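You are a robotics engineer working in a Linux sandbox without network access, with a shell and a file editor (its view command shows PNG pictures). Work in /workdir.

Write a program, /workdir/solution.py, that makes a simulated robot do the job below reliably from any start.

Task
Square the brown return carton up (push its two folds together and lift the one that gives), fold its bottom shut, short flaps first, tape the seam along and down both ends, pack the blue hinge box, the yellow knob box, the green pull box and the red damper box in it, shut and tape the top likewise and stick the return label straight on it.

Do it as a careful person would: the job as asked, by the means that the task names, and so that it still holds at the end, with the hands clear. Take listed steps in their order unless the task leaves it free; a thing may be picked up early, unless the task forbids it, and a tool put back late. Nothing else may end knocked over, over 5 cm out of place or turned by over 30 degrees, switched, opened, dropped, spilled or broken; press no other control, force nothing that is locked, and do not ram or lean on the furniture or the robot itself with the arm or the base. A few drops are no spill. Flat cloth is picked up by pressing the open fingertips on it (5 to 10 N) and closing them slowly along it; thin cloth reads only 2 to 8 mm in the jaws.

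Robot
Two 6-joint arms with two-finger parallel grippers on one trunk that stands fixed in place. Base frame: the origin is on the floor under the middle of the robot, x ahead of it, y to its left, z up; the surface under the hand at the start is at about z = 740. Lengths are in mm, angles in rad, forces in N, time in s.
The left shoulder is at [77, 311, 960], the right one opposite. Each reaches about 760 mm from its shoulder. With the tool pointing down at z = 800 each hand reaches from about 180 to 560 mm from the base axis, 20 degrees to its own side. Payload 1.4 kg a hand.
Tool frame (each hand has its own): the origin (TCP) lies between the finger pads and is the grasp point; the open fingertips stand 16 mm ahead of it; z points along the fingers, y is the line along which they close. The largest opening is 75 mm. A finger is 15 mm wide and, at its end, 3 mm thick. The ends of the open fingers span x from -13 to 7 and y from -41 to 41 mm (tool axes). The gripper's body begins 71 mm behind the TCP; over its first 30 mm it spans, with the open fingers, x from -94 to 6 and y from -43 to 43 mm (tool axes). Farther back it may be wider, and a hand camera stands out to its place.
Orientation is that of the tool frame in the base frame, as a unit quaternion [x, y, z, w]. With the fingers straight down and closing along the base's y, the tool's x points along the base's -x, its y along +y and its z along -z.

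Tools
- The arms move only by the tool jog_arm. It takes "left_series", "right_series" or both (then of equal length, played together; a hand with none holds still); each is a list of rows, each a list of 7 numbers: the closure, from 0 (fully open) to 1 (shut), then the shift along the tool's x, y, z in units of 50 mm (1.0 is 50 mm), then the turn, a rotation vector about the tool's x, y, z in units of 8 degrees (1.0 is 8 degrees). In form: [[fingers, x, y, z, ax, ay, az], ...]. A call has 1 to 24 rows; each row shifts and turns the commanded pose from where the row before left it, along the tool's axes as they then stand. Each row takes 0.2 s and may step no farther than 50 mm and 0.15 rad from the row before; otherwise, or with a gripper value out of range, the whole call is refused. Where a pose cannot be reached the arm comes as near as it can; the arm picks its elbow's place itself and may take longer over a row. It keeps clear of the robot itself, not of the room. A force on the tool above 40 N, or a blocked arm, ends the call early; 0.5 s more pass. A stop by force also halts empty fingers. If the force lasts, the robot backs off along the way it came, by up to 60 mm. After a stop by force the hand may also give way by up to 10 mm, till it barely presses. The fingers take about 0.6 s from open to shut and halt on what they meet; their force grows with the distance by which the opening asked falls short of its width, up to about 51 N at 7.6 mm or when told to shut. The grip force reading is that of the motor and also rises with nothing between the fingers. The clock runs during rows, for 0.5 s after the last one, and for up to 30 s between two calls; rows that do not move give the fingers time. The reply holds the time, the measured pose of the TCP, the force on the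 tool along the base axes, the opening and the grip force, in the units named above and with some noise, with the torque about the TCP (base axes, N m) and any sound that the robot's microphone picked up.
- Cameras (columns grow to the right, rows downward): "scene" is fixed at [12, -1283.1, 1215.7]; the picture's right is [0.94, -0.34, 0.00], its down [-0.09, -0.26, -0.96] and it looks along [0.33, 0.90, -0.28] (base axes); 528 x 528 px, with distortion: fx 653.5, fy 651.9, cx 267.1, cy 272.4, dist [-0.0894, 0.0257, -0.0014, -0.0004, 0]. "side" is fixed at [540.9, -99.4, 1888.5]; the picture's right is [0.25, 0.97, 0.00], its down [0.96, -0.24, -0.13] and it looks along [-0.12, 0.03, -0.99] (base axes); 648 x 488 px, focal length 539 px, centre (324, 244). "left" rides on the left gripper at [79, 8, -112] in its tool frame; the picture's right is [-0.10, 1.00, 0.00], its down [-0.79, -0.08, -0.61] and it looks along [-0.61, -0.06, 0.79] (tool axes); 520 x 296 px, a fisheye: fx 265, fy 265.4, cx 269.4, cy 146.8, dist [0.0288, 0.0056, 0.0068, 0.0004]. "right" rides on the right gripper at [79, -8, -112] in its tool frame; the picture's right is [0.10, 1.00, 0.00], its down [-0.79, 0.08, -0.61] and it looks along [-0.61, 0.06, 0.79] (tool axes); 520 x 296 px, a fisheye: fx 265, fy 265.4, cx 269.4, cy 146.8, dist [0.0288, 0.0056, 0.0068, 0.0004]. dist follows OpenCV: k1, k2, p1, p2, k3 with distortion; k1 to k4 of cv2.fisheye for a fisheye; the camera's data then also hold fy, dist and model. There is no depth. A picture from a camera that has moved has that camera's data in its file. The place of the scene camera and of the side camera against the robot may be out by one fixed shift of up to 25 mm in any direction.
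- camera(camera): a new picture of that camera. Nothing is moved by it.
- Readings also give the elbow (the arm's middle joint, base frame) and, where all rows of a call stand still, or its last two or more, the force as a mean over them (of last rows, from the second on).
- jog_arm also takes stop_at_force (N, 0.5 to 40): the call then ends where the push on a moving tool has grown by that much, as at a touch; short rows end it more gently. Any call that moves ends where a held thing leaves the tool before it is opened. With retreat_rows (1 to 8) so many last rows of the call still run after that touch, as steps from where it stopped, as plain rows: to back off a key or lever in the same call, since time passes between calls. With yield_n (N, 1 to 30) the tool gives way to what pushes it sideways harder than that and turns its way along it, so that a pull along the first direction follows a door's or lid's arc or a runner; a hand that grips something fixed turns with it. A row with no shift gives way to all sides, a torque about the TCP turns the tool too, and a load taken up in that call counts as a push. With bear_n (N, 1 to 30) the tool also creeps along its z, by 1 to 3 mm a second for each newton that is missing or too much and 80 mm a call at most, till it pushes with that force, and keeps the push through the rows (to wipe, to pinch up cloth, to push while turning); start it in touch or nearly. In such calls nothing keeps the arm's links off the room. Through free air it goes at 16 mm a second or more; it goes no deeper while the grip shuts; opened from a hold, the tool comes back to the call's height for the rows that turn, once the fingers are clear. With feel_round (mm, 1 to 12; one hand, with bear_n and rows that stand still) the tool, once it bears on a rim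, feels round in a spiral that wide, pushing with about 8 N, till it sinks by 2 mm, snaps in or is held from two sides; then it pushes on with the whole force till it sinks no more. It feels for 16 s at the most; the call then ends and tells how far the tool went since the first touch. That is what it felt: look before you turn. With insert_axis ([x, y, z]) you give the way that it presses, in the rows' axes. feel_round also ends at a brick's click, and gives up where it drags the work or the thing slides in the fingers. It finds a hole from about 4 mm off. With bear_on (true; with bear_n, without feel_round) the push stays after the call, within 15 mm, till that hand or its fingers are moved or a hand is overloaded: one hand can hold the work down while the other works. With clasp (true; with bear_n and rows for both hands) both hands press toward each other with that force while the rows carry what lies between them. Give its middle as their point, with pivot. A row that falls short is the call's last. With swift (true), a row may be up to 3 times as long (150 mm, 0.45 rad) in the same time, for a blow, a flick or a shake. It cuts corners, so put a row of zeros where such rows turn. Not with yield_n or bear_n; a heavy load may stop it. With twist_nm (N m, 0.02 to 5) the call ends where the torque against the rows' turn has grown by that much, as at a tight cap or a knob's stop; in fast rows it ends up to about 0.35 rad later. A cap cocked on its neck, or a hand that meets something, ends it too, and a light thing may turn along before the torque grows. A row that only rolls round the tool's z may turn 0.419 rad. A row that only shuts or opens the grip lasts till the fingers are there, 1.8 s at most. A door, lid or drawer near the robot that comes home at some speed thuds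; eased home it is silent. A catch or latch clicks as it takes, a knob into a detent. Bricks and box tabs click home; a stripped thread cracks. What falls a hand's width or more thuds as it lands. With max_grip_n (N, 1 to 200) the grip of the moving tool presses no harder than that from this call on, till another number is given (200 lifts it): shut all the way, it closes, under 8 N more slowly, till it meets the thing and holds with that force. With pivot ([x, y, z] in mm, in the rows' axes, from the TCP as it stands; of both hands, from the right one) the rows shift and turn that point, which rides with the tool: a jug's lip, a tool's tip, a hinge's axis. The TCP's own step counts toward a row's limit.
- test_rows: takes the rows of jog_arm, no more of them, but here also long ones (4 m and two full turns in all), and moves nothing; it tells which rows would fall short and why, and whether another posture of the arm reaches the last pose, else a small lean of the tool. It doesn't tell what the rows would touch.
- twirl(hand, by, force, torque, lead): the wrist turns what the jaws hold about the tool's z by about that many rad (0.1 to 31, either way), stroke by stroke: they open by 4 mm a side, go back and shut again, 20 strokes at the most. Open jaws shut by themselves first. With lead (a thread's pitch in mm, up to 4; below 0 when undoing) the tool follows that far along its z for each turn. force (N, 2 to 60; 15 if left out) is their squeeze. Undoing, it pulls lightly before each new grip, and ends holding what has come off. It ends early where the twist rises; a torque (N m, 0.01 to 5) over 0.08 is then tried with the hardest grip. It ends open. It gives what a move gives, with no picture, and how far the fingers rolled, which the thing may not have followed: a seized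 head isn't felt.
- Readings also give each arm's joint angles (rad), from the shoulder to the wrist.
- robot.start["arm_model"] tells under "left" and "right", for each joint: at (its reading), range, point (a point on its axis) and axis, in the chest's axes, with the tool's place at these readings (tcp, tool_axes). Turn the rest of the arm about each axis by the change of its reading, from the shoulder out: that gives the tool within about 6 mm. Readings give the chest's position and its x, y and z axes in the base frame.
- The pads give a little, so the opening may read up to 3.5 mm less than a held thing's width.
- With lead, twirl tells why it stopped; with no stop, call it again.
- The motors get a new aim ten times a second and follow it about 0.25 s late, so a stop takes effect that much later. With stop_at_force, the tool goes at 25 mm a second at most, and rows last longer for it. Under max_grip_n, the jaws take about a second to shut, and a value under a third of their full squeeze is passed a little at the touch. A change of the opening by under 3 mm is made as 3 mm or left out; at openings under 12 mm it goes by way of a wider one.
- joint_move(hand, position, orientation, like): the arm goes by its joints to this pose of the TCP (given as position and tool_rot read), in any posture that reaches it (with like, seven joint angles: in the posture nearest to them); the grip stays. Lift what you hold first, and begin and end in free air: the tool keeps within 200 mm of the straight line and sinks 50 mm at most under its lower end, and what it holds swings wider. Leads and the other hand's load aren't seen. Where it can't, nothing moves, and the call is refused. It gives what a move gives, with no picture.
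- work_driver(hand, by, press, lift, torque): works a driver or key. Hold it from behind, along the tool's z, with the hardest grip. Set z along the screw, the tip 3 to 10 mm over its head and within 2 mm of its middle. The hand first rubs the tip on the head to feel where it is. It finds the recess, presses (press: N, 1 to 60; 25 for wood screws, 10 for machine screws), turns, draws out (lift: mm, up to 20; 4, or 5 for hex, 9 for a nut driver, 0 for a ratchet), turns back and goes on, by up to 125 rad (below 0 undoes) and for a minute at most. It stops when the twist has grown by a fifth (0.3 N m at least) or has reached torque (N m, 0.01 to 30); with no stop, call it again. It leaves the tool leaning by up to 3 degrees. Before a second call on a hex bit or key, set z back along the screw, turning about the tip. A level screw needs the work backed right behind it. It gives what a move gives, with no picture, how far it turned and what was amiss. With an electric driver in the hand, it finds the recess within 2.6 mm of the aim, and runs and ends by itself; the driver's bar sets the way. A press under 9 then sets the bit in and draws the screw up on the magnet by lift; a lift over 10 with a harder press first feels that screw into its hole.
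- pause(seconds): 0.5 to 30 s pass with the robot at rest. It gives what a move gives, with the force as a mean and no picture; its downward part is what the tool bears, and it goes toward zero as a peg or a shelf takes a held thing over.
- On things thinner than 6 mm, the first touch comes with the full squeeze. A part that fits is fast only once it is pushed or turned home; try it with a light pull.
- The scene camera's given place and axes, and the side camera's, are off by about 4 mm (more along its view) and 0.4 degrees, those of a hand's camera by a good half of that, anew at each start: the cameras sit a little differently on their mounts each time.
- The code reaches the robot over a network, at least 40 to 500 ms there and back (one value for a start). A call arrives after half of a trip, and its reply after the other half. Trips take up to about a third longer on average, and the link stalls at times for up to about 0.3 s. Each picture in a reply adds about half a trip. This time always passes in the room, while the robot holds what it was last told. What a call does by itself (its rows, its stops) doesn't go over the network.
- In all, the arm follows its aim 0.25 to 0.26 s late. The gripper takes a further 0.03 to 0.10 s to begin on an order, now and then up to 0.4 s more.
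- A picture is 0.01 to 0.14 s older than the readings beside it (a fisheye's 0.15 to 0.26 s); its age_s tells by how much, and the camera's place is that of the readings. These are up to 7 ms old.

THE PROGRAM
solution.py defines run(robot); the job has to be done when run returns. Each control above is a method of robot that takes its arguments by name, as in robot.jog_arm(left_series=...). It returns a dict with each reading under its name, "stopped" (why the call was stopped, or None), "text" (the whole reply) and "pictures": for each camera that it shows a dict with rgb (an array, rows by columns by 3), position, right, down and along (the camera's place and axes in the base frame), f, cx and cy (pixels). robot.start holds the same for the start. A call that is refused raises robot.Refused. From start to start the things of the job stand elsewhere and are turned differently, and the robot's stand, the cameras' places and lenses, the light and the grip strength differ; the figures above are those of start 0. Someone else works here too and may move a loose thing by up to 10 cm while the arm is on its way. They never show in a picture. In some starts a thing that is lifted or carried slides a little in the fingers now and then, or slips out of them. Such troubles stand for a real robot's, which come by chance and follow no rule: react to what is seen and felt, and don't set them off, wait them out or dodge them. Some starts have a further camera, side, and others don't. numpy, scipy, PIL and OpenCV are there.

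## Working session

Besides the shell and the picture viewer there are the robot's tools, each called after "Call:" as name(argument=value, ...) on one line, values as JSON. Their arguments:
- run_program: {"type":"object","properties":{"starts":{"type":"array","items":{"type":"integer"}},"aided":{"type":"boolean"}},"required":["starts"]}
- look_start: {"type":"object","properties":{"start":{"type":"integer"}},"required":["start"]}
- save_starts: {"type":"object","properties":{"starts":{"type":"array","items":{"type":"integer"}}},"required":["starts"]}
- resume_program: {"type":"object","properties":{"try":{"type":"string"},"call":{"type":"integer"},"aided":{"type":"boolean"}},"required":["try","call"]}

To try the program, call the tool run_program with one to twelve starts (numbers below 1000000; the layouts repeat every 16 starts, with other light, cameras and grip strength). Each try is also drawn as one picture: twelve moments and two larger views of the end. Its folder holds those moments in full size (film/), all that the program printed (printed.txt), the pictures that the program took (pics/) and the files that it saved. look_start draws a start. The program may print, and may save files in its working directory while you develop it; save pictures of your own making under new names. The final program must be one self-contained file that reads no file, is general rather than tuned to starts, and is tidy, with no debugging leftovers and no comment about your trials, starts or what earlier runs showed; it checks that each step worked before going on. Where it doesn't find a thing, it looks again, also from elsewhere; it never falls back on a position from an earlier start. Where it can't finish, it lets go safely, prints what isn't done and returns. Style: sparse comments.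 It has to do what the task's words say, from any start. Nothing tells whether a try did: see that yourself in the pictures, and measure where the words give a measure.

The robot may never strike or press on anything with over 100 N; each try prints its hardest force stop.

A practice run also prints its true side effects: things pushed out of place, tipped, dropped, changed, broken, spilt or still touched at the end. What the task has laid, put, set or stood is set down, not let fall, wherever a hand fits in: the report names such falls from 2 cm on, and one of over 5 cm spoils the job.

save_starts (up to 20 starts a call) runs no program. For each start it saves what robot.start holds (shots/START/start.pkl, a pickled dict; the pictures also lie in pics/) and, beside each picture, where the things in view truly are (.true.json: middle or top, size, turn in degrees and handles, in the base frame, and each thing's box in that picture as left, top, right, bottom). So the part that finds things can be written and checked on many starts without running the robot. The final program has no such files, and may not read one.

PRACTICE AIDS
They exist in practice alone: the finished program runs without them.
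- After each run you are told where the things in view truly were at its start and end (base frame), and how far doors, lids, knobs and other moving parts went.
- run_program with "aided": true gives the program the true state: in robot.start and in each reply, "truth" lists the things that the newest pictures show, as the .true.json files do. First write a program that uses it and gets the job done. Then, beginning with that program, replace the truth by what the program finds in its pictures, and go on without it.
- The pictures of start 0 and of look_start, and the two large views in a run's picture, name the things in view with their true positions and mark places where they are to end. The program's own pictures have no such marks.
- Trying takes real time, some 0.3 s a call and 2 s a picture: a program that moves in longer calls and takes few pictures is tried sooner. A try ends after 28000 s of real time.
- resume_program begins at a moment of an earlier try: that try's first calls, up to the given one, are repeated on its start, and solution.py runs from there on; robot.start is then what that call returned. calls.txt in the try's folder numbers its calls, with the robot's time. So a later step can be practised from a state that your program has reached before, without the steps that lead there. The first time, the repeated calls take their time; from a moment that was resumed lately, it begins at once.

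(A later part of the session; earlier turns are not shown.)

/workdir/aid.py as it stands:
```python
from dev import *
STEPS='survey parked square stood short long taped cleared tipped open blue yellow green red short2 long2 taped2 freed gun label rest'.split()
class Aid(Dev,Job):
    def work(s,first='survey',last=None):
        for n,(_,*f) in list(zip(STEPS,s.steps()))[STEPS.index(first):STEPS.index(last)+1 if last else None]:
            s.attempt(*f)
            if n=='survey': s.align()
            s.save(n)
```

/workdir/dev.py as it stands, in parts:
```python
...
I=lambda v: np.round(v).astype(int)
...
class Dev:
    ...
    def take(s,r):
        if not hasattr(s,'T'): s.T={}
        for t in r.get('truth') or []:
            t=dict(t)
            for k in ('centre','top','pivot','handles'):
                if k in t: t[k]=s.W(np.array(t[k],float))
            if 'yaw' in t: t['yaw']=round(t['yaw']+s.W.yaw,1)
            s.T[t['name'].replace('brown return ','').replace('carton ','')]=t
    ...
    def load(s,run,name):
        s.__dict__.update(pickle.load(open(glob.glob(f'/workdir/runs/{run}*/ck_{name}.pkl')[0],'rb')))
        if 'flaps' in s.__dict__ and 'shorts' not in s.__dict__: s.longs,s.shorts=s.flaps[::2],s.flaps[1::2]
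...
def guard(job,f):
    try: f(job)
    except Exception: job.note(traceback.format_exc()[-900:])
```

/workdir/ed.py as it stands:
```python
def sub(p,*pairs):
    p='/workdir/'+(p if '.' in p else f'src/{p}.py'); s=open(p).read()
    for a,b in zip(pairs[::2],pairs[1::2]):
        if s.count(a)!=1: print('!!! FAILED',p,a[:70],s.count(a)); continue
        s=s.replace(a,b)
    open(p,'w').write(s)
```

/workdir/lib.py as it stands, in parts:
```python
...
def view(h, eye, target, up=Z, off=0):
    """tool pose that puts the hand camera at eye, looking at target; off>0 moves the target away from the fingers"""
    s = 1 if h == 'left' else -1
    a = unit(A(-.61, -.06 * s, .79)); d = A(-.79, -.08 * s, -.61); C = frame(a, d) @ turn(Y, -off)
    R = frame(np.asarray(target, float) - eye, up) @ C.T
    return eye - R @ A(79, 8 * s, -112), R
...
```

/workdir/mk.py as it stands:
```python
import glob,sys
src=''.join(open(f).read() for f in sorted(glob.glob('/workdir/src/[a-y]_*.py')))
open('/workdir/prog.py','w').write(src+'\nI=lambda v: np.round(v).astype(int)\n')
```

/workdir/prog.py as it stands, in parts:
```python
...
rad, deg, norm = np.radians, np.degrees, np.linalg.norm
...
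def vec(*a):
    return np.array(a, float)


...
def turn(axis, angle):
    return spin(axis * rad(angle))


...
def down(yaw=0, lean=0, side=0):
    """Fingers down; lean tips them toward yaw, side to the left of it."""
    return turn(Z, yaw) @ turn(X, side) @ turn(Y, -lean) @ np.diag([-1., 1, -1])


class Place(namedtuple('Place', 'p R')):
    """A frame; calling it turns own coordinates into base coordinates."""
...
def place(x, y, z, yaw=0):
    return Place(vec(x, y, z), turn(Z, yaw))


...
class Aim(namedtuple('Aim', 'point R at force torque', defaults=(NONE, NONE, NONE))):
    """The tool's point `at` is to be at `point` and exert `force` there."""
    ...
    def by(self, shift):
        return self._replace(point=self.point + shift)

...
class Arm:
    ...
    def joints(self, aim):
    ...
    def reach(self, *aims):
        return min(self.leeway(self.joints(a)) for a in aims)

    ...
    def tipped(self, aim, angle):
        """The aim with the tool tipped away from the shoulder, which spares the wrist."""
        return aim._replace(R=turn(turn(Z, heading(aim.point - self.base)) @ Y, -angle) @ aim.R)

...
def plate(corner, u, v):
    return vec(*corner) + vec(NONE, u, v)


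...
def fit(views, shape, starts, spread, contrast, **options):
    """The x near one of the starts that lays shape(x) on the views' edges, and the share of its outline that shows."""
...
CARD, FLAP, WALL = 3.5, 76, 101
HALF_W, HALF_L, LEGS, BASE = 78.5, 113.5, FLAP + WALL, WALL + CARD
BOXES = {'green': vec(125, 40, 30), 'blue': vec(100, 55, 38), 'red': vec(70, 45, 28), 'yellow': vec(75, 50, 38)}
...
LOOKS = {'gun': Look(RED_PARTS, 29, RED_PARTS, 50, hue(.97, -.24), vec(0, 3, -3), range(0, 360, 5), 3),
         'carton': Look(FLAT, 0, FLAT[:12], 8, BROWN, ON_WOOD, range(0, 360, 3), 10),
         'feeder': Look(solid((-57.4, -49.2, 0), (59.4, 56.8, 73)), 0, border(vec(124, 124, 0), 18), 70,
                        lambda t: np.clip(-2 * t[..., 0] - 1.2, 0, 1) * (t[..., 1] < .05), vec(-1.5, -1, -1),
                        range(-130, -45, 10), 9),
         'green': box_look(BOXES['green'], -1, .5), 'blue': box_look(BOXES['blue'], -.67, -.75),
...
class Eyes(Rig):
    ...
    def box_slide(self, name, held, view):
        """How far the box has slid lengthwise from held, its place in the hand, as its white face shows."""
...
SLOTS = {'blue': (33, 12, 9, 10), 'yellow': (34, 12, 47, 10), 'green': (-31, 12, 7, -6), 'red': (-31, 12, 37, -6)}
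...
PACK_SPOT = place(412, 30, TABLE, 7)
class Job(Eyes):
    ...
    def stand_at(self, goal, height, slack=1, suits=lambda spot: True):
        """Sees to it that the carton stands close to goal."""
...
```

Call:
run_program(starts=[72,84,85,86,87,88], aided=true)

```text
start 72: the program ran to its end; ended at 2256 s after 1344 calls; force stops 0; side effects: none; picture: runs/118_start72/film.png
truly, at the start (base frame, mm): brown return carton middle [334.0, 90.0, 742.0], turned -95.0 degrees; blue hinge box middle [233.0, 290.0, 759.0], turned 31.0 degrees; brown return carton inside top [289.0, 93.0, 818.0], turned -95.0 degrees; yellow knob box middle [366.0, 355.0, 759.0], turned 124.0 degrees; green pull box middle [541.0, 288.0, 755.0], turned 21.0 degrees; red damper box middle [639.0, 393.0, 754.0], turned -53.0 degrees; return label middle [466.0, -446.0, 815.0], turned -100.0 degrees; brown return carton back bottom flap middle [233.0, -52.0, 751.0], turned to 0.0 degrees (shut 90.0, open 0.0); brown return carton back wall middle [321.0, -60.0, 751.0], turned to 178.0 degrees (shut 90.0, open 0.0); brown return carton front bottom flap middle [245.0, 97.0, 742.0], turned to 0.0 degrees (shut 90.0, open 0.0); brown return carton back top flap middle [410.0, -67.0, 751.0], turned to 0.0 degrees (shut 90.0, open 0.0); brown return carton left bottom flap middle [252.0, 132.0, 748.0], turned to 0.0 degrees (shut 90.0, open 0.0); brown return carton left wall middle [337.0, 125.0, 748.0], turned to 2.0 degrees (shut 90.0, open 0.0); brown return carton front top flap middle [422.0, 82.0, 742.0], turned to 0.0 degrees (shut 90.0, open 0.0); brown return carton left top flap middle [421.0, 117.0, 748.0], turned to 0.0 degrees (shut 90.0,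 open 0.0); red tape gun middle [411.0, -288.0, 769.0], turned -2.0 degrees
truly, at the end (base frame, mm): brown return carton middle [499.0, -19.0, 792.0], turned -90.0 degrees; blue hinge box middle [458.0, -4.0, 766.0], turned -94.0 degrees; brown return carton inside top [422.0, -19.0, 748.0], turned -90.0 degrees; yellow knob box middle [466.0, -4.0, 804.0], turned -94.0 degrees; green pull box middle [390.0, -6.0, 762.0], turned -90.0 degrees; red damper box middle [394.0, -5.0, 791.0], turned -90.0 degrees; return label middle [389.0, -15.0, 845.0], turned 0.0 degrees; label feeder middle [492.0, -450.0, 777.0], turned -100.0 degrees; red tape gun middle [409.0, -285.0, 769.0], turned -2.0 degrees; brown return carton right wall middle [422.0, -130.0, 792.0], turned to 90.6 degrees (shut 90.0, open 0.0); brown return carton right top flap middle [423.0, -92.0, 837.0], turned to 93.6 degrees (shut 90.0, open 0.0); brown return carton left wall middle [423.0, 94.0, 792.0], turned to 90.6 degrees (shut 90.0, open 0.0)
truly, parts that move: brown return carton back bottom flap turns from 90 (shut) to 0 (open) degrees: 0 at the start, -10.5 to 90.5 on the way, 90 at the end; brown return carton back wall turns from 90 (shut) to 0 (open) degrees: 178 at the start, 45 to 178 on the way, 89.4 at the end; brown return carton front bottom flap turns from 90 (shut) to 0 (open) degrees: 0 at the start, -0.9 to 90.6 on the way, 90 at the end; brown return carton back top flap turns from 90 (shut) to 0 (open) degrees: 0 at the start, -0.1 to 90.3 on the way, 90.2 at the end; brown return carton left bottom flap turns from 90 (shut) to 0 (open) degrees: 0 at the start, 0 to 154.3 on the way, 89.7 at the end; brown return carton left wall turns from 90 (shut) to 0 (open) degrees: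 2 at the start, 2 to 135 on the way, 90.6 at the end; brown return carton front top flap turns from 90 (shut) to 0 (open) degrees: 0 at the start, -6.2 to 90.4 on the way, 90.2 at the end; brown return carton left top flap turns from 90 (shut) to 0 (open) degrees: 0 at the start, -4.3 to 101 on the way, 89.9 at the end

start 84: the program ran to its end; ended at 2446 s after 1406 calls; force stops 0; side effects: none; picture: runs/118_start84/film.png
truly, at the start (base frame, mm): brown return carton middle [378.0, 206.0, 742.0], turned -94.0 degrees; blue hinge box middle [480.0, 389.0, 759.0], turned -168.0 degrees; brown return carton inside top [334.0, 209.0, 818.0], turned -94.0 degrees; yellow knob box middle [427.0, 554.0, 759.0], turned 103.0 degrees; green pull box middle [358.0, 419.0, 755.0], turned -71.0 degrees; red damper box middle [560.0, 535.0, 754.0], turned -128.0 degrees; return label middle [431.0, -327.0, 815.0], turned -81.0 degrees; brown return carton back bottom flap middle [280.0, 62.0, 751.0], turned to 0.0 degrees (shut 90.0, open 0.0); brown return carton back wall middle [369.0, 56.0, 751.0], turned to 178.0 degrees (shut 90.0, open 0.0); brown return carton left bottom flap middle [296.0, 247.0, 748.0], turned to 0.0 degrees (shut 90.0, open 0.0); brown return carton back top flap middle [457.0, 51.0, 751.0], turned to 0.0 degrees (shut 90.0, open 0.0); brown return carton front bottom flap middle [290.0, 212.0, 742.0], turned to 0.0 degrees (shut 90.0, open 0.0); brown return carton left wall middle [381.0, 241.0, 748.0], turned to 2.0 degrees (shut 90.0, open 0.0); red tape gun middle [481.0, -124.0, 769.0], turned 8.0 degrees; brown return carton front top flap middle [467.0, 200.0, 742.0], turned to 0.0 degrees (shut 90.0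, open 0.0); brown return carton left top flap middle [465.0, 235.0, 748.0], turned to 0.0 degrees (shut 90.0, open 0.0)
truly, at the end (base frame, mm): blue hinge box middle [481.0, 132.0, 766.0], turned 86.0 degrees; brown return carton inside top [443.0, 122.0, 748.0], turned -92.0 degrees; green pull box middle [411.0, 131.0, 762.0], turned 88.0 degrees; red damper box middle [412.0, 136.0, 791.0], turned 88.0 degrees; return label middle [407.0, 123.0, 845.0], turned -3.0 degrees; label feeder middle [456.0, -323.0, 777.0], turned -81.0 degrees; brown return carton left wall middle [446.0, 233.0, 792.0], turned to 89.5 degrees (shut 90.0, open 0.0); brown return carton left top flap middle [445.0, 195.0, 839.0], turned to 89.9 degrees (shut 90.0, open 0.0); brown return carton back top flap middle [404.0, 122.0, 843.0], turned to 90.2 degrees (shut 90.0, open 0.0); brown return carton left bottom flap middle [445.0, 195.0, 745.0], turned to 89.7 degrees (shut 90.0, open 0.0); brown return carton back wall middle [366.0, 123.0, 792.0], turned to 90.5 degrees (shut 90.0, open 0.0); brown return carton front top flap middle [482.0, 121.0, 843.0], turned to 90.2 degrees (shut 90.0, open 0.0); brown return carton back bottom flap middle [404.0, 122.0, 742.0], turned to 90.0 degrees (shut 90.0, open 0.0)
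truly, parts that move: brown return carton back bottom flap turns from 90 (shut) to 0 (open) degrees: 0 at the start, -9.7 to 90.7 on the way, 90 at the end; brown return carton back wall turns from 90 (shut) to 0 (open) degrees: 178 at the start, 45 to 178 on the way, 90.5 at the end; brown return carton left bottom flap turns from 90 (shut) to 0 (open) degrees: 0 at the start, 0 to 154.7 on the way, 89.7 at the end; brown return carton back top flap turns from 90 (shut) to 0 (open) degrees: 0 at the start, -0.9 to 90.3 on the way, 90.2 at the end; brown return carton front bottom flap turns from 90 (shut) to 0 (open) degrees: 0 at the start, -1 to 90.8 on the way, 90 at the end; brown return carton left wall turns from 90 (shut) to 0 (open) degrees: 2 at the start, 2 to 135 on the way, 89.5 at the end; brown return carton front top flap turns from 90 (shut) to 0 (open) degrees: 0 at the start, -10.1 to 90.4 on the way, 90.2 at the end; brown return carton left top flap turns from 90 (shut) to 0 (open) degrees: 0 at the start, -1.6 to 100.4 on the way, 89.9 at the end

start 85: the program ran to its end; ended at 2202 s after 1359 calls; force stops 0; side effects: none; picture: runs/118_start85/film.png
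truly, at the start (base frame, mm): brown return carton middle [468.0, 136.0, 742.0], turned -88.0 degrees; blue hinge box middle [472.0, 442.0, 759.0], turned 97.0 degrees; brown return carton inside top [423.0, 134.0, 818.0], turned -88.0 degrees; yellow knob box middle [338.0, 335.0, 759.0], turned 26.0 degrees; green pull box middle [653.0, 244.0, 755.0], turned 67.0 degrees; red damper box middle [328.0, 497.0, 754.0], turned -33.0 degrees; return label middle [412.0, -404.0, 815.0], turned -74.0 degrees; brown return carton back bottom flap middle [384.0, -17.0, 751.0], turned to 0.0 degrees (shut 90.0, open 0.0); brown return carton right bottom flap middle [389.0, -52.0, 744.0], turned to -0.0 degrees (shut 90.0, open 0.0); brown return carton front bottom flap middle [379.0, 133.0, 742.0], turned to 0.0 degrees (shut 90.0, open 0.0); brown return carton back wall middle [473.0, -14.0, 751.0], turned to 178.0 degrees (shut 90.0, open 0.0); brown return carton left bottom flap middle [382.0, 168.0, 748.0], turned to 0.0 degrees (shut 90.0, open 0.0); brown return carton right wall middle [474.0, -49.0, 744.0], turned to 2.0 degrees (shut 90.0, open 0.0); brown return carton left wall middle [467.0, 171.0, 748.0], turned to 2.0 degrees (shut 90.0, open 0.0); brown return carton back top flap middle [562.0, -11.0, 751.0], turned to 0.0 degrees (shut 90.0, open 0.0); red tape gun middle [519.0, -200.0, 769.0], turned 5.0 degrees
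truly, at the end (base frame, mm): brown return carton middle [501.0, 22.0, 792.0], turned -90.0 degrees; blue hinge box middle [459.0, 36.0, 765.0], turned -91.0 degrees; brown return carton inside top [424.0, 22.0, 748.0], turned -90.0 degrees; yellow knob box middle [466.0, 35.0, 803.0], turned -91.0 degrees; green pull box middle [391.0, 35.0, 762.0], turned 89.0 degrees; red damper box middle [391.0, 36.0, 791.0], turned -91.0 degrees; return label middle [388.0, 24.0, 845.0], turned 2.0 degrees; label feeder middle [437.0, -397.0, 777.0], turned -74.0 degrees; brown return carton left wall middle [424.0, 135.0, 792.0], turned to 91.0 degrees (shut 90.0, open 0.0); brown return carton left top flap middle [423.0, 97.0, 839.0], turned to 89.9 degrees (shut 90.0, open 0.0); red tape gun middle [517.0, -197.0, 769.0], turned 5.0 degrees; brown return carton right wall middle [424.0, -89.0, 792.0], turned to 91.0 degrees (shut 90.0, open 0.0)
truly, parts that move: brown return carton back bottom flap turns from 90 (shut) to 0 (open) degrees: 0 at the start, -10.6 to 90.5 on the way, 90 at the end; brown return carton right bottom flap turns from 90 (shut) to 0 (open) degrees: -0 at the start, -0 to 154 on the way, 89.7 at the end; brown return carton front bottom flap turns from 90 (shut) to 0 (open) degrees: 0 at the start, -1 to 90.5 on the way, 90 at the end; brown return carton back wall turns from 90 (shut) to 0 (open) degrees: 178 at the start, 45 to 178 on the way, 89 at the end; brown return carton left bottom flap turns from 90 (shut) to 0 (open) degrees: 0 at the start, 0 to 154.4 on the way, 89.7 at the end; brown return carton right wall turns from 90 (shut) to 0 (open) degrees: 2 at the start, 2 to 135 on the way, 91 at the end; brown return carton left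 wall turns from 90 (shut) to 0 (open) degrees: 2 at the start, 2 to 135 on the way, 91 at the end; brown return carton back top flap turns from 90 (shut) to 0 (open) degrees: 0 at the start, -1.5 to 90.4 on the way, 90.2 at the end

start 86: the program ran to its end; ended at 2459 s after 1363 calls; force stops 0; side effects: none; picture: runs/118_start86/film.png
truly, at the start (base frame, mm): brown return carton middle [421.0, 267.0, 742.0], turned -86.0 degrees; blue hinge box middle [695.0, 253.0, 759.0], turned -84.0 degrees; brown return carton inside top [377.0, 264.0, 818.0], turned -86.0 degrees; yellow knob box middle [387.0, 462.0, 759.0], turned 8.0 degrees; green pull box middle [488.0, 476.0, 755.0], turned 85.0 degrees; red damper box middle [632.0, 503.0, 754.0], turned 7.0 degrees; return label middle [472.0, -346.0, 815.0], turned -71.0 degrees; brown return carton right bottom flap middle [350.0, 76.0, 744.0], turned to -0.0 degrees (shut 90.0, open 0.0); brown return carton back bottom flap middle [344.0, 111.0, 751.0], turned to 0.0 degrees (shut 90.0, open 0.0); brown return carton right wall middle [435.0, 82.0, 744.0], turned to 2.0 degrees (shut 90.0, open 0.0); brown return carton back wall middle [432.0, 118.0, 751.0], turned to 178.0 degrees (shut 90.0, open 0.0); brown return carton front bottom flap middle [333.0, 261.0, 742.0], turned to 0.0 degrees (shut 90.0, open 0.0); brown return carton right top flap middle [520.0, 89.0, 744.0], turned to -0.0 degrees (shut 90.0, open 0.0); brown return carton back top flap middle [521.0, 124.0, 751.0], turned to 0.0 degrees (shut 90.0, open 0.0); brown return carton left bottom flap middle [334.0, 296.0, 748.0], turned to 0.0 degrees (shut 90.0, open 0.0); red tape gun middle [545.0,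 -106.0, 769.0], turned 20.0 degrees
truly, at the end (base frame, mm): brown return carton middle [512.0, 120.0, 792.0], turned -90.0 degrees; blue hinge box middle [472.0, 134.0, 765.0], turned 90.0 degrees; brown return carton inside top [435.0, 120.0, 748.0], turned -90.0 degrees; yellow knob box middle [480.0, 131.0, 803.0], turned -89.0 degrees; green pull box middle [403.0, 131.0, 762.0], turned -90.0 degrees; red damper box middle [403.0, 135.0, 791.0], turned -90.0 degrees; return label middle [403.0, 119.0, 845.0], turned -1.0 degrees; label feeder middle [496.0, -337.0, 777.0], turned -71.0 degrees; brown return carton left wall middle [434.0, 232.0, 792.0], turned to 90.4 degrees (shut 90.0, open 0.0); brown return carton left top flap middle [434.0, 194.0, 839.0], turned to 89.9 degrees (shut 90.0, open 0.0); brown return carton back top flap middle [396.0, 121.0, 843.0], turned to 90.2 degrees (shut 90.0, open 0.0); brown return carton left bottom flap middle [434.0, 194.0, 745.0], turned to 89.7 degrees (shut 90.0, open 0.0); brown return carton back wall middle [358.0, 121.0, 792.0], turned to 89.6 degrees (shut 90.0, open 0.0); brown return carton front top flap middle [473.0, 120.0, 843.0], turned to 90.2 degrees (shut 90.0, open 0.0); brown return carton back bottom flap middle [396.0, 121.0, 742.0], turned to 90.0 degrees (shut 90.0, open 0.0)
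truly, parts that move: brown return carton right bottom flap turns from 90 (shut) to 0 (open) degrees: -0 at the start, -0.1 to 154.5 on the way, 89.7 at the end; brown return carton back bottom flap turns from 90 (shut) to 0 (open) degrees: 0 at the start, -9.9 to 90.6 on the way, 90 at the end; brown return carton right wall turns from 90 (shut) to 0 (open) degrees: 2 at the start, 2 to 134.8 on the way, 90.4 at the end; brown return carton back wall turns from 90 (shut) to 0 (open) degrees: 178 at the start, 45.2 to 178 on the way, 89.6 at the end; brown return carton front bottom flap turns from 90 (shut) to 0 (open) degrees: 0 at the start, -1.1 to 90.6 on the way, 90 at the end; brown return carton right top flap turns from 90 (shut) to 0 (open) degrees: -0 at the start, -0.5 to 154.9 on the way, 94 at the end; brown return carton back top flap turns from 90 (shut) to 0 (open) degrees: 0 at the start, -0.5 to 90.3 on the way, 90.2 at the end; brown return carton left bottom flap turns from 90 (shut) to 0 (open) degrees: 0 at the start, 0 to 154.6 on the way, 89.7 at the end

start 87: the program ran to its end; ended at 2322 s after 1413 calls; force stops 0; side effects: none; picture: runs/118_start87/film.png
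truly, at the start (base frame, mm): brown return carton middle [379.0, 83.0, 742.0], turned -79.0 degrees; blue hinge box middle [249.0, 327.0, 759.0], turned -96.0 degrees; brown return carton inside top [335.0, 74.0, 818.0], turned -79.0 degrees; yellow knob box middle [352.0, 354.0, 759.0], turned -150.0 degrees; green pull box middle [617.0, 332.0, 755.0], turned 133.0 degrees; red damper box middle [488.0, 337.0, 754.0], turned -85.0 degrees; return label middle [504.0, -416.0, 815.0], turned -109.0 degrees; brown return carton back bottom flap middle [320.0, -81.0, 751.0], turned to 0.0 degrees (shut 90.0, open 0.0); brown return carton left wall middle [372.0, 117.0, 748.0], turned to 2.0 degrees (shut 90.0, open 0.0); brown return carton right bottom flap middle [331.0, -115.0, 744.0], turned to -0.0 degrees (shut 90.0, open 0.0); brown return carton left bottom flap middle [288.0, 101.0, 748.0], turned to 0.0 degrees (shut 90.0, open 0.0); brown return carton front bottom flap middle [291.0, 66.0, 742.0], turned to 0.0 degrees (shut 90.0, open 0.0); brown return carton left top flap middle [455.0, 134.0, 748.0], turned to 0.0 degrees (shut 90.0, open 0.0); brown return carton back wall middle [408.0, -64.0, 751.0], turned to 178.0 degrees (shut 90.0, open 0.0); brown return carton right wall middle [414.0, -99.0, 744.0], turned to 2.0 degrees (shut 90.0, open 0.0); brown return carton front top flap middle [466.0, 100.0, 742.0], turned to 0.0 degrees (shut 90.0, open 0.0)
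truly, at the end (base frame, mm): brown return carton middle [523.0, -22.0, 792.0], turned -92.0 degrees; blue hinge box middle [482.0, -6.0, 765.0], turned 87.0 degrees; yellow knob box middle [490.0, -9.0, 803.0], turned 88.0 degrees; green pull box middle [411.0, -3.0, 762.0], turned 88.0 degrees; return label middle [414.0, -20.0, 845.0], turned -1.0 degrees; label feeder middle [528.0, -425.0, 777.0], turned -109.0 degrees; red tape gun middle [499.0, -257.0, 769.0], turned 6.0 degrees; brown return carton right wall middle [443.0, -132.0, 792.0], turned to 89.0 degrees (shut 90.0, open 0.0); brown return carton right top flap middle [444.0, -94.0, 837.0], turned to 93.8 degrees (shut 90.0, open 0.0); brown return carton left wall middle [450.0, 91.0, 792.0], turned to 89.0 degrees (shut 90.0, open 0.0)
truly, parts that move: brown return carton back bottom flap turns from 90 (shut) to 0 (open) degrees: 0 at the start, -10.2 to 90.8 on the way, 90 at the end; brown return carton left wall turns from 90 (shut) to 0 (open) degrees: 2 at the start, 2 to 134.1 on the way, 89 at the end; brown return carton right bottom flap turns from 90 (shut) to 0 (open) degrees: -0 at the start, -0 to 154.1 on the way, 89.7 at the end; brown return carton left bottom flap turns from 90 (shut) to 0 (open) degrees: 0 at the start, -0.1 to 155.1 on the way, 89.7 at the end; brown return carton front bottom flap turns from 90 (shut) to 0 (open) degrees: 0 at the start, -1.1 to 90.8 on the way, 90 at the end; brown return carton left top flap turns from 90 (shut) to 0 (open) degrees: 0 at the start, -6 to 94.3 on the way, 89.9 at the end; brown return carton back wall turns from 90 (shut) to 0 (open) degrees: 178 at the start, 45.9 to 178 on the way, 91 at the end; brown return carton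 right wall turns from 90 (shut) to 0 (open) degrees: 2 at the start, 2 to 134.1 on the way, 89 at the end

start 88: the program ran to its end; ended at 2711 s after 1379 calls; force stops 0; side effects: none; picture: runs/118_start88/film.png
truly, at the start (base frame, mm): brown return carton middle [334.0, 90.0, 742.0], turned -95.0 degrees; blue hinge box middle [233.0, 290.0, 759.0], turned 31.0 degrees; brown return carton inside top [289.0, 93.0, 818.0], turned -95.0 degrees; yellow knob box middle [366.0, 355.0, 759.0], turned 124.0 degrees; green pull box middle [541.0, 288.0, 755.0], turned 21.0 degrees; red damper box middle [639.0, 393.0, 754.0], turned -53.0 degrees; return label middle [466.0, -446.0, 815.0], turned -100.0 degrees; brown return carton back bottom flap middle [233.0, -52.0, 751.0], turned to 0.0 degrees (shut 90.0, open 0.0); brown return carton back wall middle [321.0, -60.0, 751.0], turned to 178.0 degrees (shut 90.0, open 0.0); brown return carton right bottom flap middle [234.0, -88.0, 744.0], turned to -0.0 degrees (shut 90.0, open 0.0); brown return carton right wall middle [318.0, -95.0, 744.0], turned to 2.0 degrees (shut 90.0, open 0.0); brown return carton front bottom flap middle [245.0, 97.0, 742.0], turned to 0.0 degrees (shut 90.0, open 0.0); brown return carton back top flap middle [410.0, -67.0, 751.0], turned to 0.0 degrees (shut 90.0, open 0.0); brown return carton left bottom flap middle [252.0, 132.0, 748.0], turned to 0.0 degrees (shut 90.0, open 0.0); brown return carton left wall middle [337.0, 125.0, 748.0], turned to 2.0 degrees (shut 90.0, open 0.0); brown return carton right top flap middle [403.0, -102.0, 744.0], turned to -0.0 degrees (shut 90.0, open 0.0)
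truly, at the end (base frame, mm): brown return carton middle [500.0, -21.0, 792.0], turned -91.0 degrees; blue hinge box middle [457.0, -7.0, 765.0], turned -91.0 degrees; brown return carton inside top [424.0, -20.0, 748.0], turned -91.0 degrees; yellow knob box middle [469.0, -11.0, 803.0], turned -92.0 degrees; green pull box middle [390.0, -7.0, 762.0], turned -91.0 degrees; red damper box middle [394.0, -7.0, 791.0], turned -91.0 degrees; return label middle [388.0, -22.0, 845.0], turned 0.0 degrees; label feeder middle [492.0, -450.0, 777.0], turned -100.0 degrees; red tape gun middle [404.0, -287.0, 769.0], turned -1.0 degrees; brown return carton right wall middle [422.0, -132.0, 792.0], turned to 90.2 degrees (shut 90.0, open 0.0); brown return carton right top flap middle [423.0, -94.0, 837.0], turned to 93.7 degrees (shut 90.0, open 0.0); brown return carton left wall middle [425.0, 92.0, 792.0], turned to 90.2 degrees (shut 90.0, open 0.0)
truly, parts that move: brown return carton back bottom flap turns from 90 (shut) to 0 (open) degrees: 0 at the start, -8.8 to 90.6 on the way, 90 at the end; brown return carton back wall turns from 90 (shut) to 0 (open) degrees: 178 at the start, 45.9 to 178 on the way, 89.8 at the end; brown return carton right bottom flap turns from 90 (shut) to 0 (open) degrees: -0 at the start, -0 to 154.3 on the way, 89.7 at the end; brown return carton right wall turns from 90 (shut) to 0 (open) degrees: 2 at the start, 2 to 134.1 on the way, 90.2 at the end; brown return carton front bottom flap turns from 90 (shut) to 0 (open) degrees: 0 at the start, -1.1 to 90.6 on the way, 90 at the end; brown return carton back top flap turns from 90 (shut) to 0 (open) degrees: 0 at the start, -0.5 to 90.3 on the way, 90.2 at the end; brown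 return carton left bottom flap turns from 90 (shut) to 0 (open) degrees: 0 at the start, 0 to 154.2 on the way, 89.7 at the end; brown return carton left wall turns from 90 (shut) to 0 (open) degrees: 2 at the start, 2 to 134.1 on the way, 90.2 at the end
```

```bash
cd /workdir; cp final_114.py solution.py; for d in runs/118_*; do echo $d; grep -h " slide \|MISS\|TROUBLE\|AGAIN\|Error\|CHECKPOINT rest" $d/log.txt | sed 's/  */ /g' | cut -c1-150; grep -h "found gun" $d/log.txt | tail -1; done
```

```text
runs/118_start72
[501 870s] MISS the blue has moved
[703 1211s] slide blue [1 1 6 0] true [-1 1 -1] q48
[761 1301s] slide yellow [ 6 -3 10 0] true [0 1 0] q49
[818 1382s] slide green [-13 -5 -5 -1] true [-1 -2 -1] q33
[874 1471s] slide red [ 1 -5 -12 0] true [-1 2 0] q51
[1344 2256s] CHECKPOINT rest
[1264 2106s] found gun [ 417 -285   -1] err [ 0 -1  0] q78
runs/118_start84
[540 962s] MISS the red has moved
[681 1212s] slide blue [ 4 -5 -1 0] true [ 1 -2 0] q40
[738 1304s] slide yellow [ 6 -6 -9 0] true [ 1 -1 0] q45
[796 1400s] slide green [-74 -9 -11 1] true [ 4 -1 1] q47
[851 1484s] slide red [ 29 -7 -12 0] true [-2 -2 -2] q12
[1406 2446s] CHECKPOINT rest
[1327 2291s] found gun [ 462 -122    9] err [ 0 -1 -1] q76
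runs/118_start85
[633 1077s] slide blue [ 1 -1 3 -1] true [-3 1 0] q42
[688 1159s] slide yellow [ 3 -1 9 -1] true [-2 1 1] q52
[742 1233s] TROUBLE a place is out of the left arm's reach ['pack', 'handle', '<lambda>', 'put_in', 'travel']
[770 1276s] AGAIN a place is out of the left arm's reach
[795 1315s] slide green [-2 -8 9 0] true [-1 2 -1] q25
[843 1384s] MISS the red has moved
[865 1412s] MISS stopped in row 4 (left hand): the held thing left the tool; the commanded pose is now the measured one
[890 1448s] slide red [-12 -4 7 0] true [ 2 1 -4] q12
[1359 2202s] CHECKPOINT rest
[1282 2053s] found gun [ 520 -199    4] err [1 0 0] q71
runs/118_start86
[721 1340s] slide blue [3 1 7 1] true [ 0 -1 1] q53
[777 1433s] slide yellow [ 4 -1 6 0] true [ 1 -1 1] q59
[834 1526s] slide green [4 5 8 0] true [2 0 0] q33
[892 1618s] slide red [-5 -7 4 0] true [ 2 2 -1] q43
[1363 2459s] CHECKPOINT rest
[1282 2294s] found gun [ 538 -110   20] err [0 1 0] q66
runs/118_start87
[665 1132s] slide blue [ 1 5 12 0] true [ 1 -2 -1] q31
[723 1218s] slide yellow [ 7 -8 0 0] true [ 0 -1 -1] q46
[779 1301s] slide green [-75 -8 -10 0] true [-1 -2 -2] q21
[836 1391s] slide red [ 31 6 -12 0] true [-1 0 -2] q14
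[1293 2118s] MISS stopped in row 7 (right hand): the held thing left the tool; the commanded pose is now the measured one
[1413 2322s] CHECKPOINT rest
[1336 2179s] found gun [ 487 -253    7] err [2 1 1] q79
runs/118_start88
[511 1045s] MISS stopped in row 4 (left hand): the held thing left the tool; the commanded pose is now the measured one
[739 1483s] slide blue [ 2 -4 -3 -1] true [-1 0 0] q41
[797 1593s] slide yellow [ 1 -2 -14 1] true [1 4 0] q47
[854 1697s] slide green [-53 -8 -12 0] true [-1 1 -1] q22
[911 1798s] slide red [-47 7 10 0] true [ 0 -1 0] q9
[1379 2711s] CHECKPOINT rest
[1300 2540s] found gun [ 411 -286   -1] err [0 0 0] q83
```

```bash
cd /workdir; awk -F'[[ ]' '$2>=700 && $2<=800' runs/118_start85/log.txt | sed 's/  */ /g; s/\[ /[/g' | cut -c1-170 | grep -v "carton \[" | head -30; grep -n "PACK_SPOT\s*=\|PACK_SPOT," src/h_job.py | head -3; grep -n "def stand_at" -A22 src/h_job.py
cat > t38.py <<'E'
from dev import *
ims=[]
for f in sorted(glob.glob('runs/118_start87/views_*slide*.pkl')):
    d=pickle.load(open(f,'rb')); v=d['views'][0]; im=v.rgb[:,:,::-1].copy(); im[v.free==0]//=3; im[v.free==0,2]+=70; ims.append(im)
cv2.imwrite('v/a.png',np.vstack([np.hstack(ims[:2]),np.hstack(ims[2:4])]))
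E
python3 t38.py
```

```text
[719 1200s] shell [427 21 3 -1 3 1 2 0] err [1 1 0 0 4 3 0 2] q80
[720 1202s] CHECKPOINT yellow
[720 1202s] off [13.6 -11.1 -3.9]
[733 1220s] found green [562 264 66] err [2 0 0] q72
[733 1220s] green [562 264 755] 66 (array([0, 0, -100]), True)
[736 1225s] found green hover [563 266 66] err [2 1 -1] q91
[739 1228s] over l [563 266 779] miss [0 0 1] [0 0 0] F [-4 1 1] o 64
[740 1229s] down l [564 266 753] miss [-1 0 -3] [0 0 0] F [-1 0 1] o 64
[741 1231s] box l [562 265 750] miss [1 1 0] [0 0 0] F [-1 0 2] o 39
[742 1233s] TROUBLE a place is out of the left arm's reach ['pack', 'handle', '<lambda>', 'put_in', 'travel']
[770 1276s] shell [427 21 3 -1 2 0 0 0] err [1 0 0 0 3 2 -1 1] q79
[770 1276s] AGAIN a place is out of the left arm's reach
[770 1276s] off [13.9 -11.2 -4.1]
[783 1297s] found green [563 263 66] err [3 -2 0] q73
[783 1297s] green [563 263 755] 66 (array([0, 0, -100]), True)
[786 1301s] found green hover [564 266 66] err [3 0 0] q91
[789 1304s] over l [565 265 778] miss [-1 1 2] [0 0 0] F [1 0 0] o 64
[790 1305s] down l [563 266 751] miss [1 -1 -1] [0 0 0] F [-4 0 1] o 64
[791 1308s] box l [562 267 749] miss [1 -1 1] [0 0 0] F [-1 0 1] o 39
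[795 1315s] slide green [-2 -8 9 0] true [-1 2 -1] q25
9:PACK_SPOT = place(412, 30, TABLE, 7)
279:    def stand_at(self, goal, height, slack=1, suits=lambda spot: True):
280-        """Sees to it that the carton stands close to goal."""
281-        for _ in range(4):
282-            off = np.r_[goal.local(self.carton.p)[:2], self.carton.yaw - goal.yaw]
283-            self.note('off', off)
284-            if (np.abs(off) < slack * vec(12, 15, 2.5)).all() and suits(self.carton):
285-                break
286-            self.shift(goal, height)
287-            self.find_carton(Stance(height, False, [self.shorts.mean()], [self.longs.mean()]))
288-
289-    # flaps
290-
291-    def fold_short(self, height):
292-        """Bends the short flaps far enough in for them to stay level; the left one may meet the contents."""
293-        self.stand_at(self.tape_spot, height, 1.5)
294-        rim, most = self.rim(height), {self.left: 152 if height == LEGS else 100, self.right: 152}
295-
296-        def pusher(arm, angle, off=0, force=0):
297-            hinge = flap(rim, LEFT if arm is self.left else RIGHT, angle)
298-            lean, early = np.interp(angle, (0, 100, 150), (50, 35, 26)), np.interp(angle, (25, 95), (1, 0))
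299-            R = rim.R @ turn(Y, -30 * early) @ down(-90 * arm.sign, lean) @ turn(Z, -90 * early * arm.sign)
300-            return Aim(hinge(CARD + off + 2 * cos(angle), 0, 60), R, TIP, -force * hinge.R[:, 0])
301-
```

View /workdir/v/a.png

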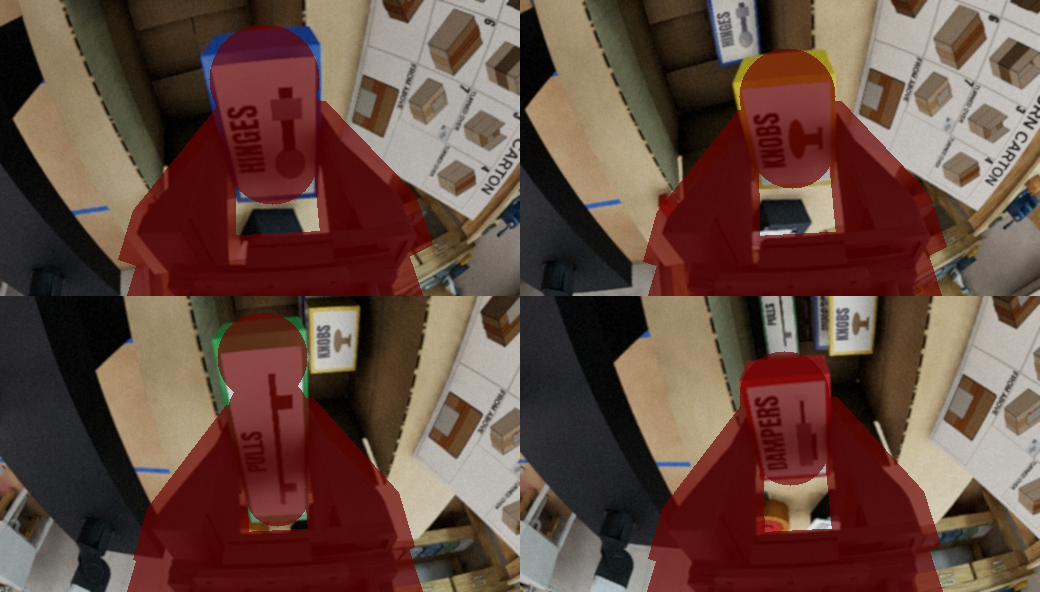

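```bash
cd /workdir; python3 - <<'E'
from ed import sub
sub('g_eyes','''        size, hand = BOXES[name], view.arm.pose
''','''        size, hand, view.free = BOXES[name], view.arm.pose, np.ones_like(view.free)
''')
E
python3 mk.py; cat > t39.py <<'E'
from dev import *
class J(Dev,Job):
    def __init__(s): pass
    def report_slide(s,n,h,v,x,q): s.out=(x,q)
j=J()
for f in sorted(glob.glob('runs/118_*/views_*slide*.pkl')):
    d=pickle.load(open(f,'rb')); v=d['views'][0]; n=f.split('_')[-1][:-4]; o=[]
    for fake in (0,-.45,-.2,.2,.45):
        fake*=BOXES[n][0]; h=d['held']; h=h._replace(p=h(-fake,0,0)); j.box_slide(n,h,v); x,q=j.out
        o.append(f'{x[0]-fake:5.1f} q{q*100:.0f}' if fake else f'{I(x)} q{q*100:.0f} |')
    print(f[9:16],n,*o)
E
python3 t39.py | sed 's/  */ /g'
cat > t40.py <<'E'
from dev import *
d=pickle.load(open('runs/118_start85/ck_yellow.pkl','rb')); left=d['left']; print(I(deg(left.offset)*10))
for name in ('blue','green','red'):
  slot,size=SLOTS[name],BOXES[name]; held=Place(vec(0,0,15+max(size[2]/2-20,9-size[2]/2)),down(0).T)
  for off in ((0,0,0),(14,-11,-4),(25,0,0),(-25,0,0),(0,30,0),(0,-30,0),(0,0,-6),(0,0,6)):
    spot=place(*PACK_SPOT(off[0],off[1],0),PACK_SPOT.yaw+off[2])
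    R = spot.R @ turn(Y, -slot[3]) @ turn(X, 1) @ turn(Z, -90 if held.R[0, 0] < 0 else 90) @ held.R.T
    over=lambda z: left.tipped(Aim(spot(*slot[:2], z + size[2] / 2), R, held.p), np.interp(z, (120, 200), (0, 10)))
    print(name,off,[round(left.reach(over(z))) for z in (BASE+FLAP+35,BASE+FLAP-20,120,slot[2])],I(deg(left.joints(over(BASE+FLAP+35))-left.offset)))
E
python3 t40.py
```

```text
start72 blue [-1 -2 -2 0] q77 | -0.5 q77 -0.5 q77 -0.5 q77 -0.5 q77
start72 yellow [ 1 -2 -2 1] q85 | 1.0 q85 1.0 q84 1.0 q85 1.0 q85
start72 green [-2 -2 1 -1] q72 | -2.3 q72 -2.3 q72 -2.3 q72 -2.3 q72
start72 red [ 1 -2 -2 1] q88 | 0.8 q88 0.8 q88 0.7 q88 0.8 q88
start84 blue [ 1 -2 -1 0] q64 | 0.9 q64 0.9 q64 0.9 q64 0.9 q64
start84 yellow [ 2 -2 -2 0] q74 | 1.7 q74 1.7 q74 1.8 q74 1.8 q74
start84 green [ 5 -1 -1 1] q64 | 5.3 q64 5.3 q64 5.3 q64 -117.7 q67
start84 red [ 0 -2 -1 0] q82 | 0.3 q82 0.1 q82 0.1 q82 -0.0 q82
start85 blue [-1 -2 -1 -1] q67 | -1.4 q67 -1.4 q67 -1.4 q67 -1.4 q67
start85 yellow [ 0 -2 -2 -1] q80 | 0.4 q80 0.3 q80 0.3 q80 0.3 q80
start85 green [-1 -2 1 2] q69 | -0.7 q69 -0.9 q69 -0.7 q69 -0.8 q69
start85 red [ 0 -5 3 1] q86 | 0.2 q86 0.1 q86 0.0 q86 0.1 q86
start86 blue [ 0 -2 -1 1] q77 | 0.2 q77 0.2 q77 0.2 q77 0.1 q77
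start86 yellow [ 1 -2 -1 0] q85 | 1.3 q85 1.3 q85 1.2 q85 1.2 q85
start86 green [ 3 -1 -1 1] q75 | 3.2 q75 3.1 q75 3.1 q75 3.1 q75
start86 red [ 0 -2 2 1] q90 | 0.1 q90 0.1 q90 -0.0 q90 0.0 q90
start87 blue [-1 -1 -1 1] q73 | -0.7 q73 -0.7 q73 -0.8 q73 -0.8 q73
start87 yellow [ 1 -3 -2 0] q78 | 0.8 q78 0.9 q78 0.9 q78 0.6 q78
start87 green [ 0 -3 -1 0] q67 | -0.3 q67 -0.3 q67 -0.3 q67 -0.3 q67
start87 red [ 0 -3 -1 2] q82 | 0.5 q82 0.5 q82 0.2 q82 0.2 q82
start88 blue [ 0 -2 -1 -1] q68 | 0.4 q68 0.5 q68 0.5 q68 0.4 q68
start88 yellow [ 3 -2 -2 3] q80 | 3.0 q80 3.0 q80 3.0 q80 3.0 q80
start88 green [ 1 -3 -2 0] q68 | 0.4 q68 0.4 q68 0.4 q68 0.4 q68
start88 red [ 1 -2 -2 -1] q84 | 1.3 q84 1.1 q84 1.1 q84 1.1 q84
[ -6  -2  -1 -30  -8  43]
blue (0, 0, 0) [14, 18, 17, 38] [-39  36  57  74  82  39]
blue (14, -11, -4) [12, 15, 14, 35] [-39  41  49  76  82  43]
blue (25, 0, 0) [11, 15, 13, 34] [-37  42  48  77  82  41]
blue (-25, 0, 0) [16, 21, 20, 41] [-42  31  65  72  82  37]
blue (0, 30, 0) [18, 22, 22, 42] [-37  30  67  70  82  42]
blue (0, -30, 0) [8, 12, 10, 32] [-42  44  44  80  82  37]
blue (0, 0, -6) [16, 20, 19, 39] [-40  35  59  72  82  45]
blue (0, 0, 6) [12, 16, 16, 36] [-39  37  55  76  81  34]
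green (0, 0, 0) [2, 7, 7, 27] [-40  38  54  86  94  38]
green (14, -11, -4) [-2, 3, 2, 23] [-40  43  45  90  94  42]
green (25, 0, 0) [-3, 2, 2, 23] [-38  44  44  91  94  40]
green (-25, 0, 0) [5, 10, 10, 31] [-43  33  62  83  95  36]
green (0, 30, 0) [5, 10, 11, 31] [-38  31  65  83  94  41]
green (0, -30, 0) [-4, 1, 0, 22] [-43  46  40  92  95  36]
green (0, 0, -6) [2, 7, 7, 27] [-41  37  56  86  94  44]
green (0, 0, 6) [1, 6, 6, 27] [-40  39  53  87  95  32]
red (0, 0, 0) [2, 7, 7, 23] [-40  38  55  86  94  38]
red (14, -11, -4) [-2, 3, 2, 19] [-40  43  46  90  94  42]
red (25, 0, 0) [-3, 3, 2, 18] [-38  44  44  91  94  40]
red (-25, 0, 0) [5, 10, 11, 26] [-43  33  63  83  95  36]
red (0, 30, 0) [6, 11, 11, 27] [-38  31  65  82  94  41]
red (0, -30, 0) [-4, 1, 0, 17] [-43  46  40  92  95  36]
red (0, 0, -6) [2, 7, 7, 23] [-41  37  56  86  94  44]
red (0, 0, 6) [2, 7, 7, 22] [-40  38  53  86  95  32]
```

```bash
cd /workdir; python3 - <<'E'
from ed import sub
sub('j_pack','np.interp(z, (120, 200), (0, 10)))','np.interp(z, (100, 215), (0, 15 - slot[3] / 2)))')
E
cat > t40.py <<'E'
from dev import *
for run in ('85','84','87','88'):
  d=pickle.load(open(f'runs/118_start{run}/ck_yellow.pkl','rb')); left=d['left']
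  for name in ('yellow','green'):
    slot,size=SLOTS[name],BOXES[name]; held=Place(vec(0,0,15+max(size[2]/2-20,9-size[2]/2)),down(0).T); o=[]
    for slack in (0,1.5,2,2.5):
      m=[]
      for off in product((-12*slack,12*slack),(-15*slack,15*slack),(-2.5*slack,2.5*slack)):
        spot=place(*PACK_SPOT(off[0],off[1],0),PACK_SPOT.yaw+off[2])
        R = spot.R @ turn(Y, -slot[3]) @ turn(X, 1) @ turn(Z, -90 if held.R[0, 0] < 0 else 90) @ held.R.T
        over=lambda z: left.tipped(Aim(spot(*slot[:2], z + size[2] / 2), R, held.p), np.interp(z, (100, 215), (0, 15-slot[3]/2)))
        m.append([left.reach(over(z)) for z in (BASE+FLAP+35,BASE+FLAP-20,120,slot[2])])
      o.append(I(np.min(m,0)))
    print(run,name,*o)
E
python3 t40.py | sed 's/  */ /g; s/\[ /[/g'; grep -h " off \[" runs/118_*/log.txt | wc -l; for d in runs/118_*; do awk '/CHECKPOINT open/{f=1} /CHECKPOINT red/{f=0} f&&/ off \[/' $d/log.txt | sed 's/.*off //; s/  */ /g' | tr '\n' ' '; echo; done
cat > t39.py <<'E'
from dev import *
import prog
for f in sorted(glob.glob('runs/118_*/views_*slide*.pkl')):
    d=pickle.load(open(f,'rb')); v=d['views'][0]; n=f.split('_')[-1][:-4]; size=BOXES[n]; hand,held=d['hand'],d['held']; v.free=np.ones_like(v.free)
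    face = plate(size * (-.44, -.44, .5), .88 * size * X, .88 * size * Y)[None]
    r=[fit([v], lambda x: hand(held(Place(vec(x[0], x[3], x[1]), turn(Y, x[2]))(face))),[(x,0,0,0)], (12, 8, 12, 2), -LOOKS[n].contrast / 2) for x in np.linspace(-.5, .5, 7) * size[0]]
    good=max(q for x,q in r if abs(x[0])<10); bad=max([(q,x[0]) for x,q in r if abs(x[0])>15])
    print(n[0],round(good*100),round(bad[0]*100),round(bad[1]),end=' | ')
E
python3 t39.py
```

```text
85 yellow [14 18 21 31] [5 10 12 23] [-3 5 7 19] [-8 -8 -8 14]
85 green [16 14 12 27] [11 8 5 20] [9 6 1 16] [7 2 -6 12]
84 yellow [21 25 28 38] [12 17 19 31] [5 13 15 27] [-8 -1 1 19]
84 green [22 21 20 35] [18 16 12 27] [16 13 9 24] [14 10 4 21]
87 yellow [23 27 30 41] [14 20 22 34] [8 16 18 30] [-8 5 7 22]
87 green [24 24 22 38] [20 18 15 31] [18 16 12 28] [16 13 8 25]
88 yellow [14 19 21 32] [5 10 12 23] [-3 5 7 20] [-8 -8 -8 14]
88 green [16 15 13 28] [12 9 5 20] [10 6 1 17] [7 2 -6 12]
89
[0.8 0.9 0. ] [2.6 5.1 0.3] [3.9 4.2 1.2] [3.8 5.4 1.3] 
[ 3.3 1.6 -0.1] [4.2 1.6 0.8] [5.1 2.6 0.9] [4.4 2.3 0.2] 
[ 10.1 -10.3 -5. ] [ 12.7 -10.6 -4.4] [ 13.6 -11.1 -3.9] [ 13.9 -11.2 -4.1] [ 11.9 -12. -4.5] 
[2.9 3.2 0.3] [5.3 4.5 1. ] [5.7 3.8 0.6] [5.6 3.5 0.4] 
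[ 0.8 2.8 -0.3] [2.9 1.7 0.9] [3.2 3. 0.6] [-0.4 1.6 0. ] 
[ 2.1 -1.6 0.7] [3.7 0.1 0.3] [ 5.3 -1. 0.8] [ 5.6 -0.2 1. ] 
b 77 42 19 | y 85 32 -36 | g 72 45 40 | r 88 32 -25 | b 64 32 -38 | y 74 30 -35 | g 64 45 -39 | r 82 26 35 | b 67 41 -33 | y 80 34 -37 | g 69 38 47 | r 86 34 -28 | b 77 39 -22 | y 85 35 -47 | g 75 38 -48 | r 90 28 -44 | b 73 39 17 | y 78 28 -35 | g 67 40 -45 | r 82 26 -26 | b 68 40 -31 | y 80 34 -34 | g 68 45 -43 | r 84 21 -46 | 
```

```bash
cd /workdir; python3 - <<'E'
from ed import sub
sub('j_pack','self.stand_at(PACK_SPOT, BASE, 2.5)','self.stand_at(PACK_SPOT, BASE, 1.6)')
E
python3 mk.py; ./mm parked red 1 5 9 13 | cut -c1-200
cat > solution.py <<'E'
import sys; sys.path.insert(0,'/workdir')
from aid import *
class T(Aid):
    def take_box(s,name,box,aim,closure):
        d=s.cheat.pop(name,0)
        held=super().take_box(name,box,aim.by(box.R@X*d),closure)
        return held._replace(p=held(d,0,0))
def main(b): b.load('118_start85','yellow'); b.cheat={'green':48,'red':-24}; b.take(b.robot.start); b.work('green','red')
def run(robot): guard(T(robot),main)
E
```

```text
layout 1
layout 5
layout 9
layout 13
```

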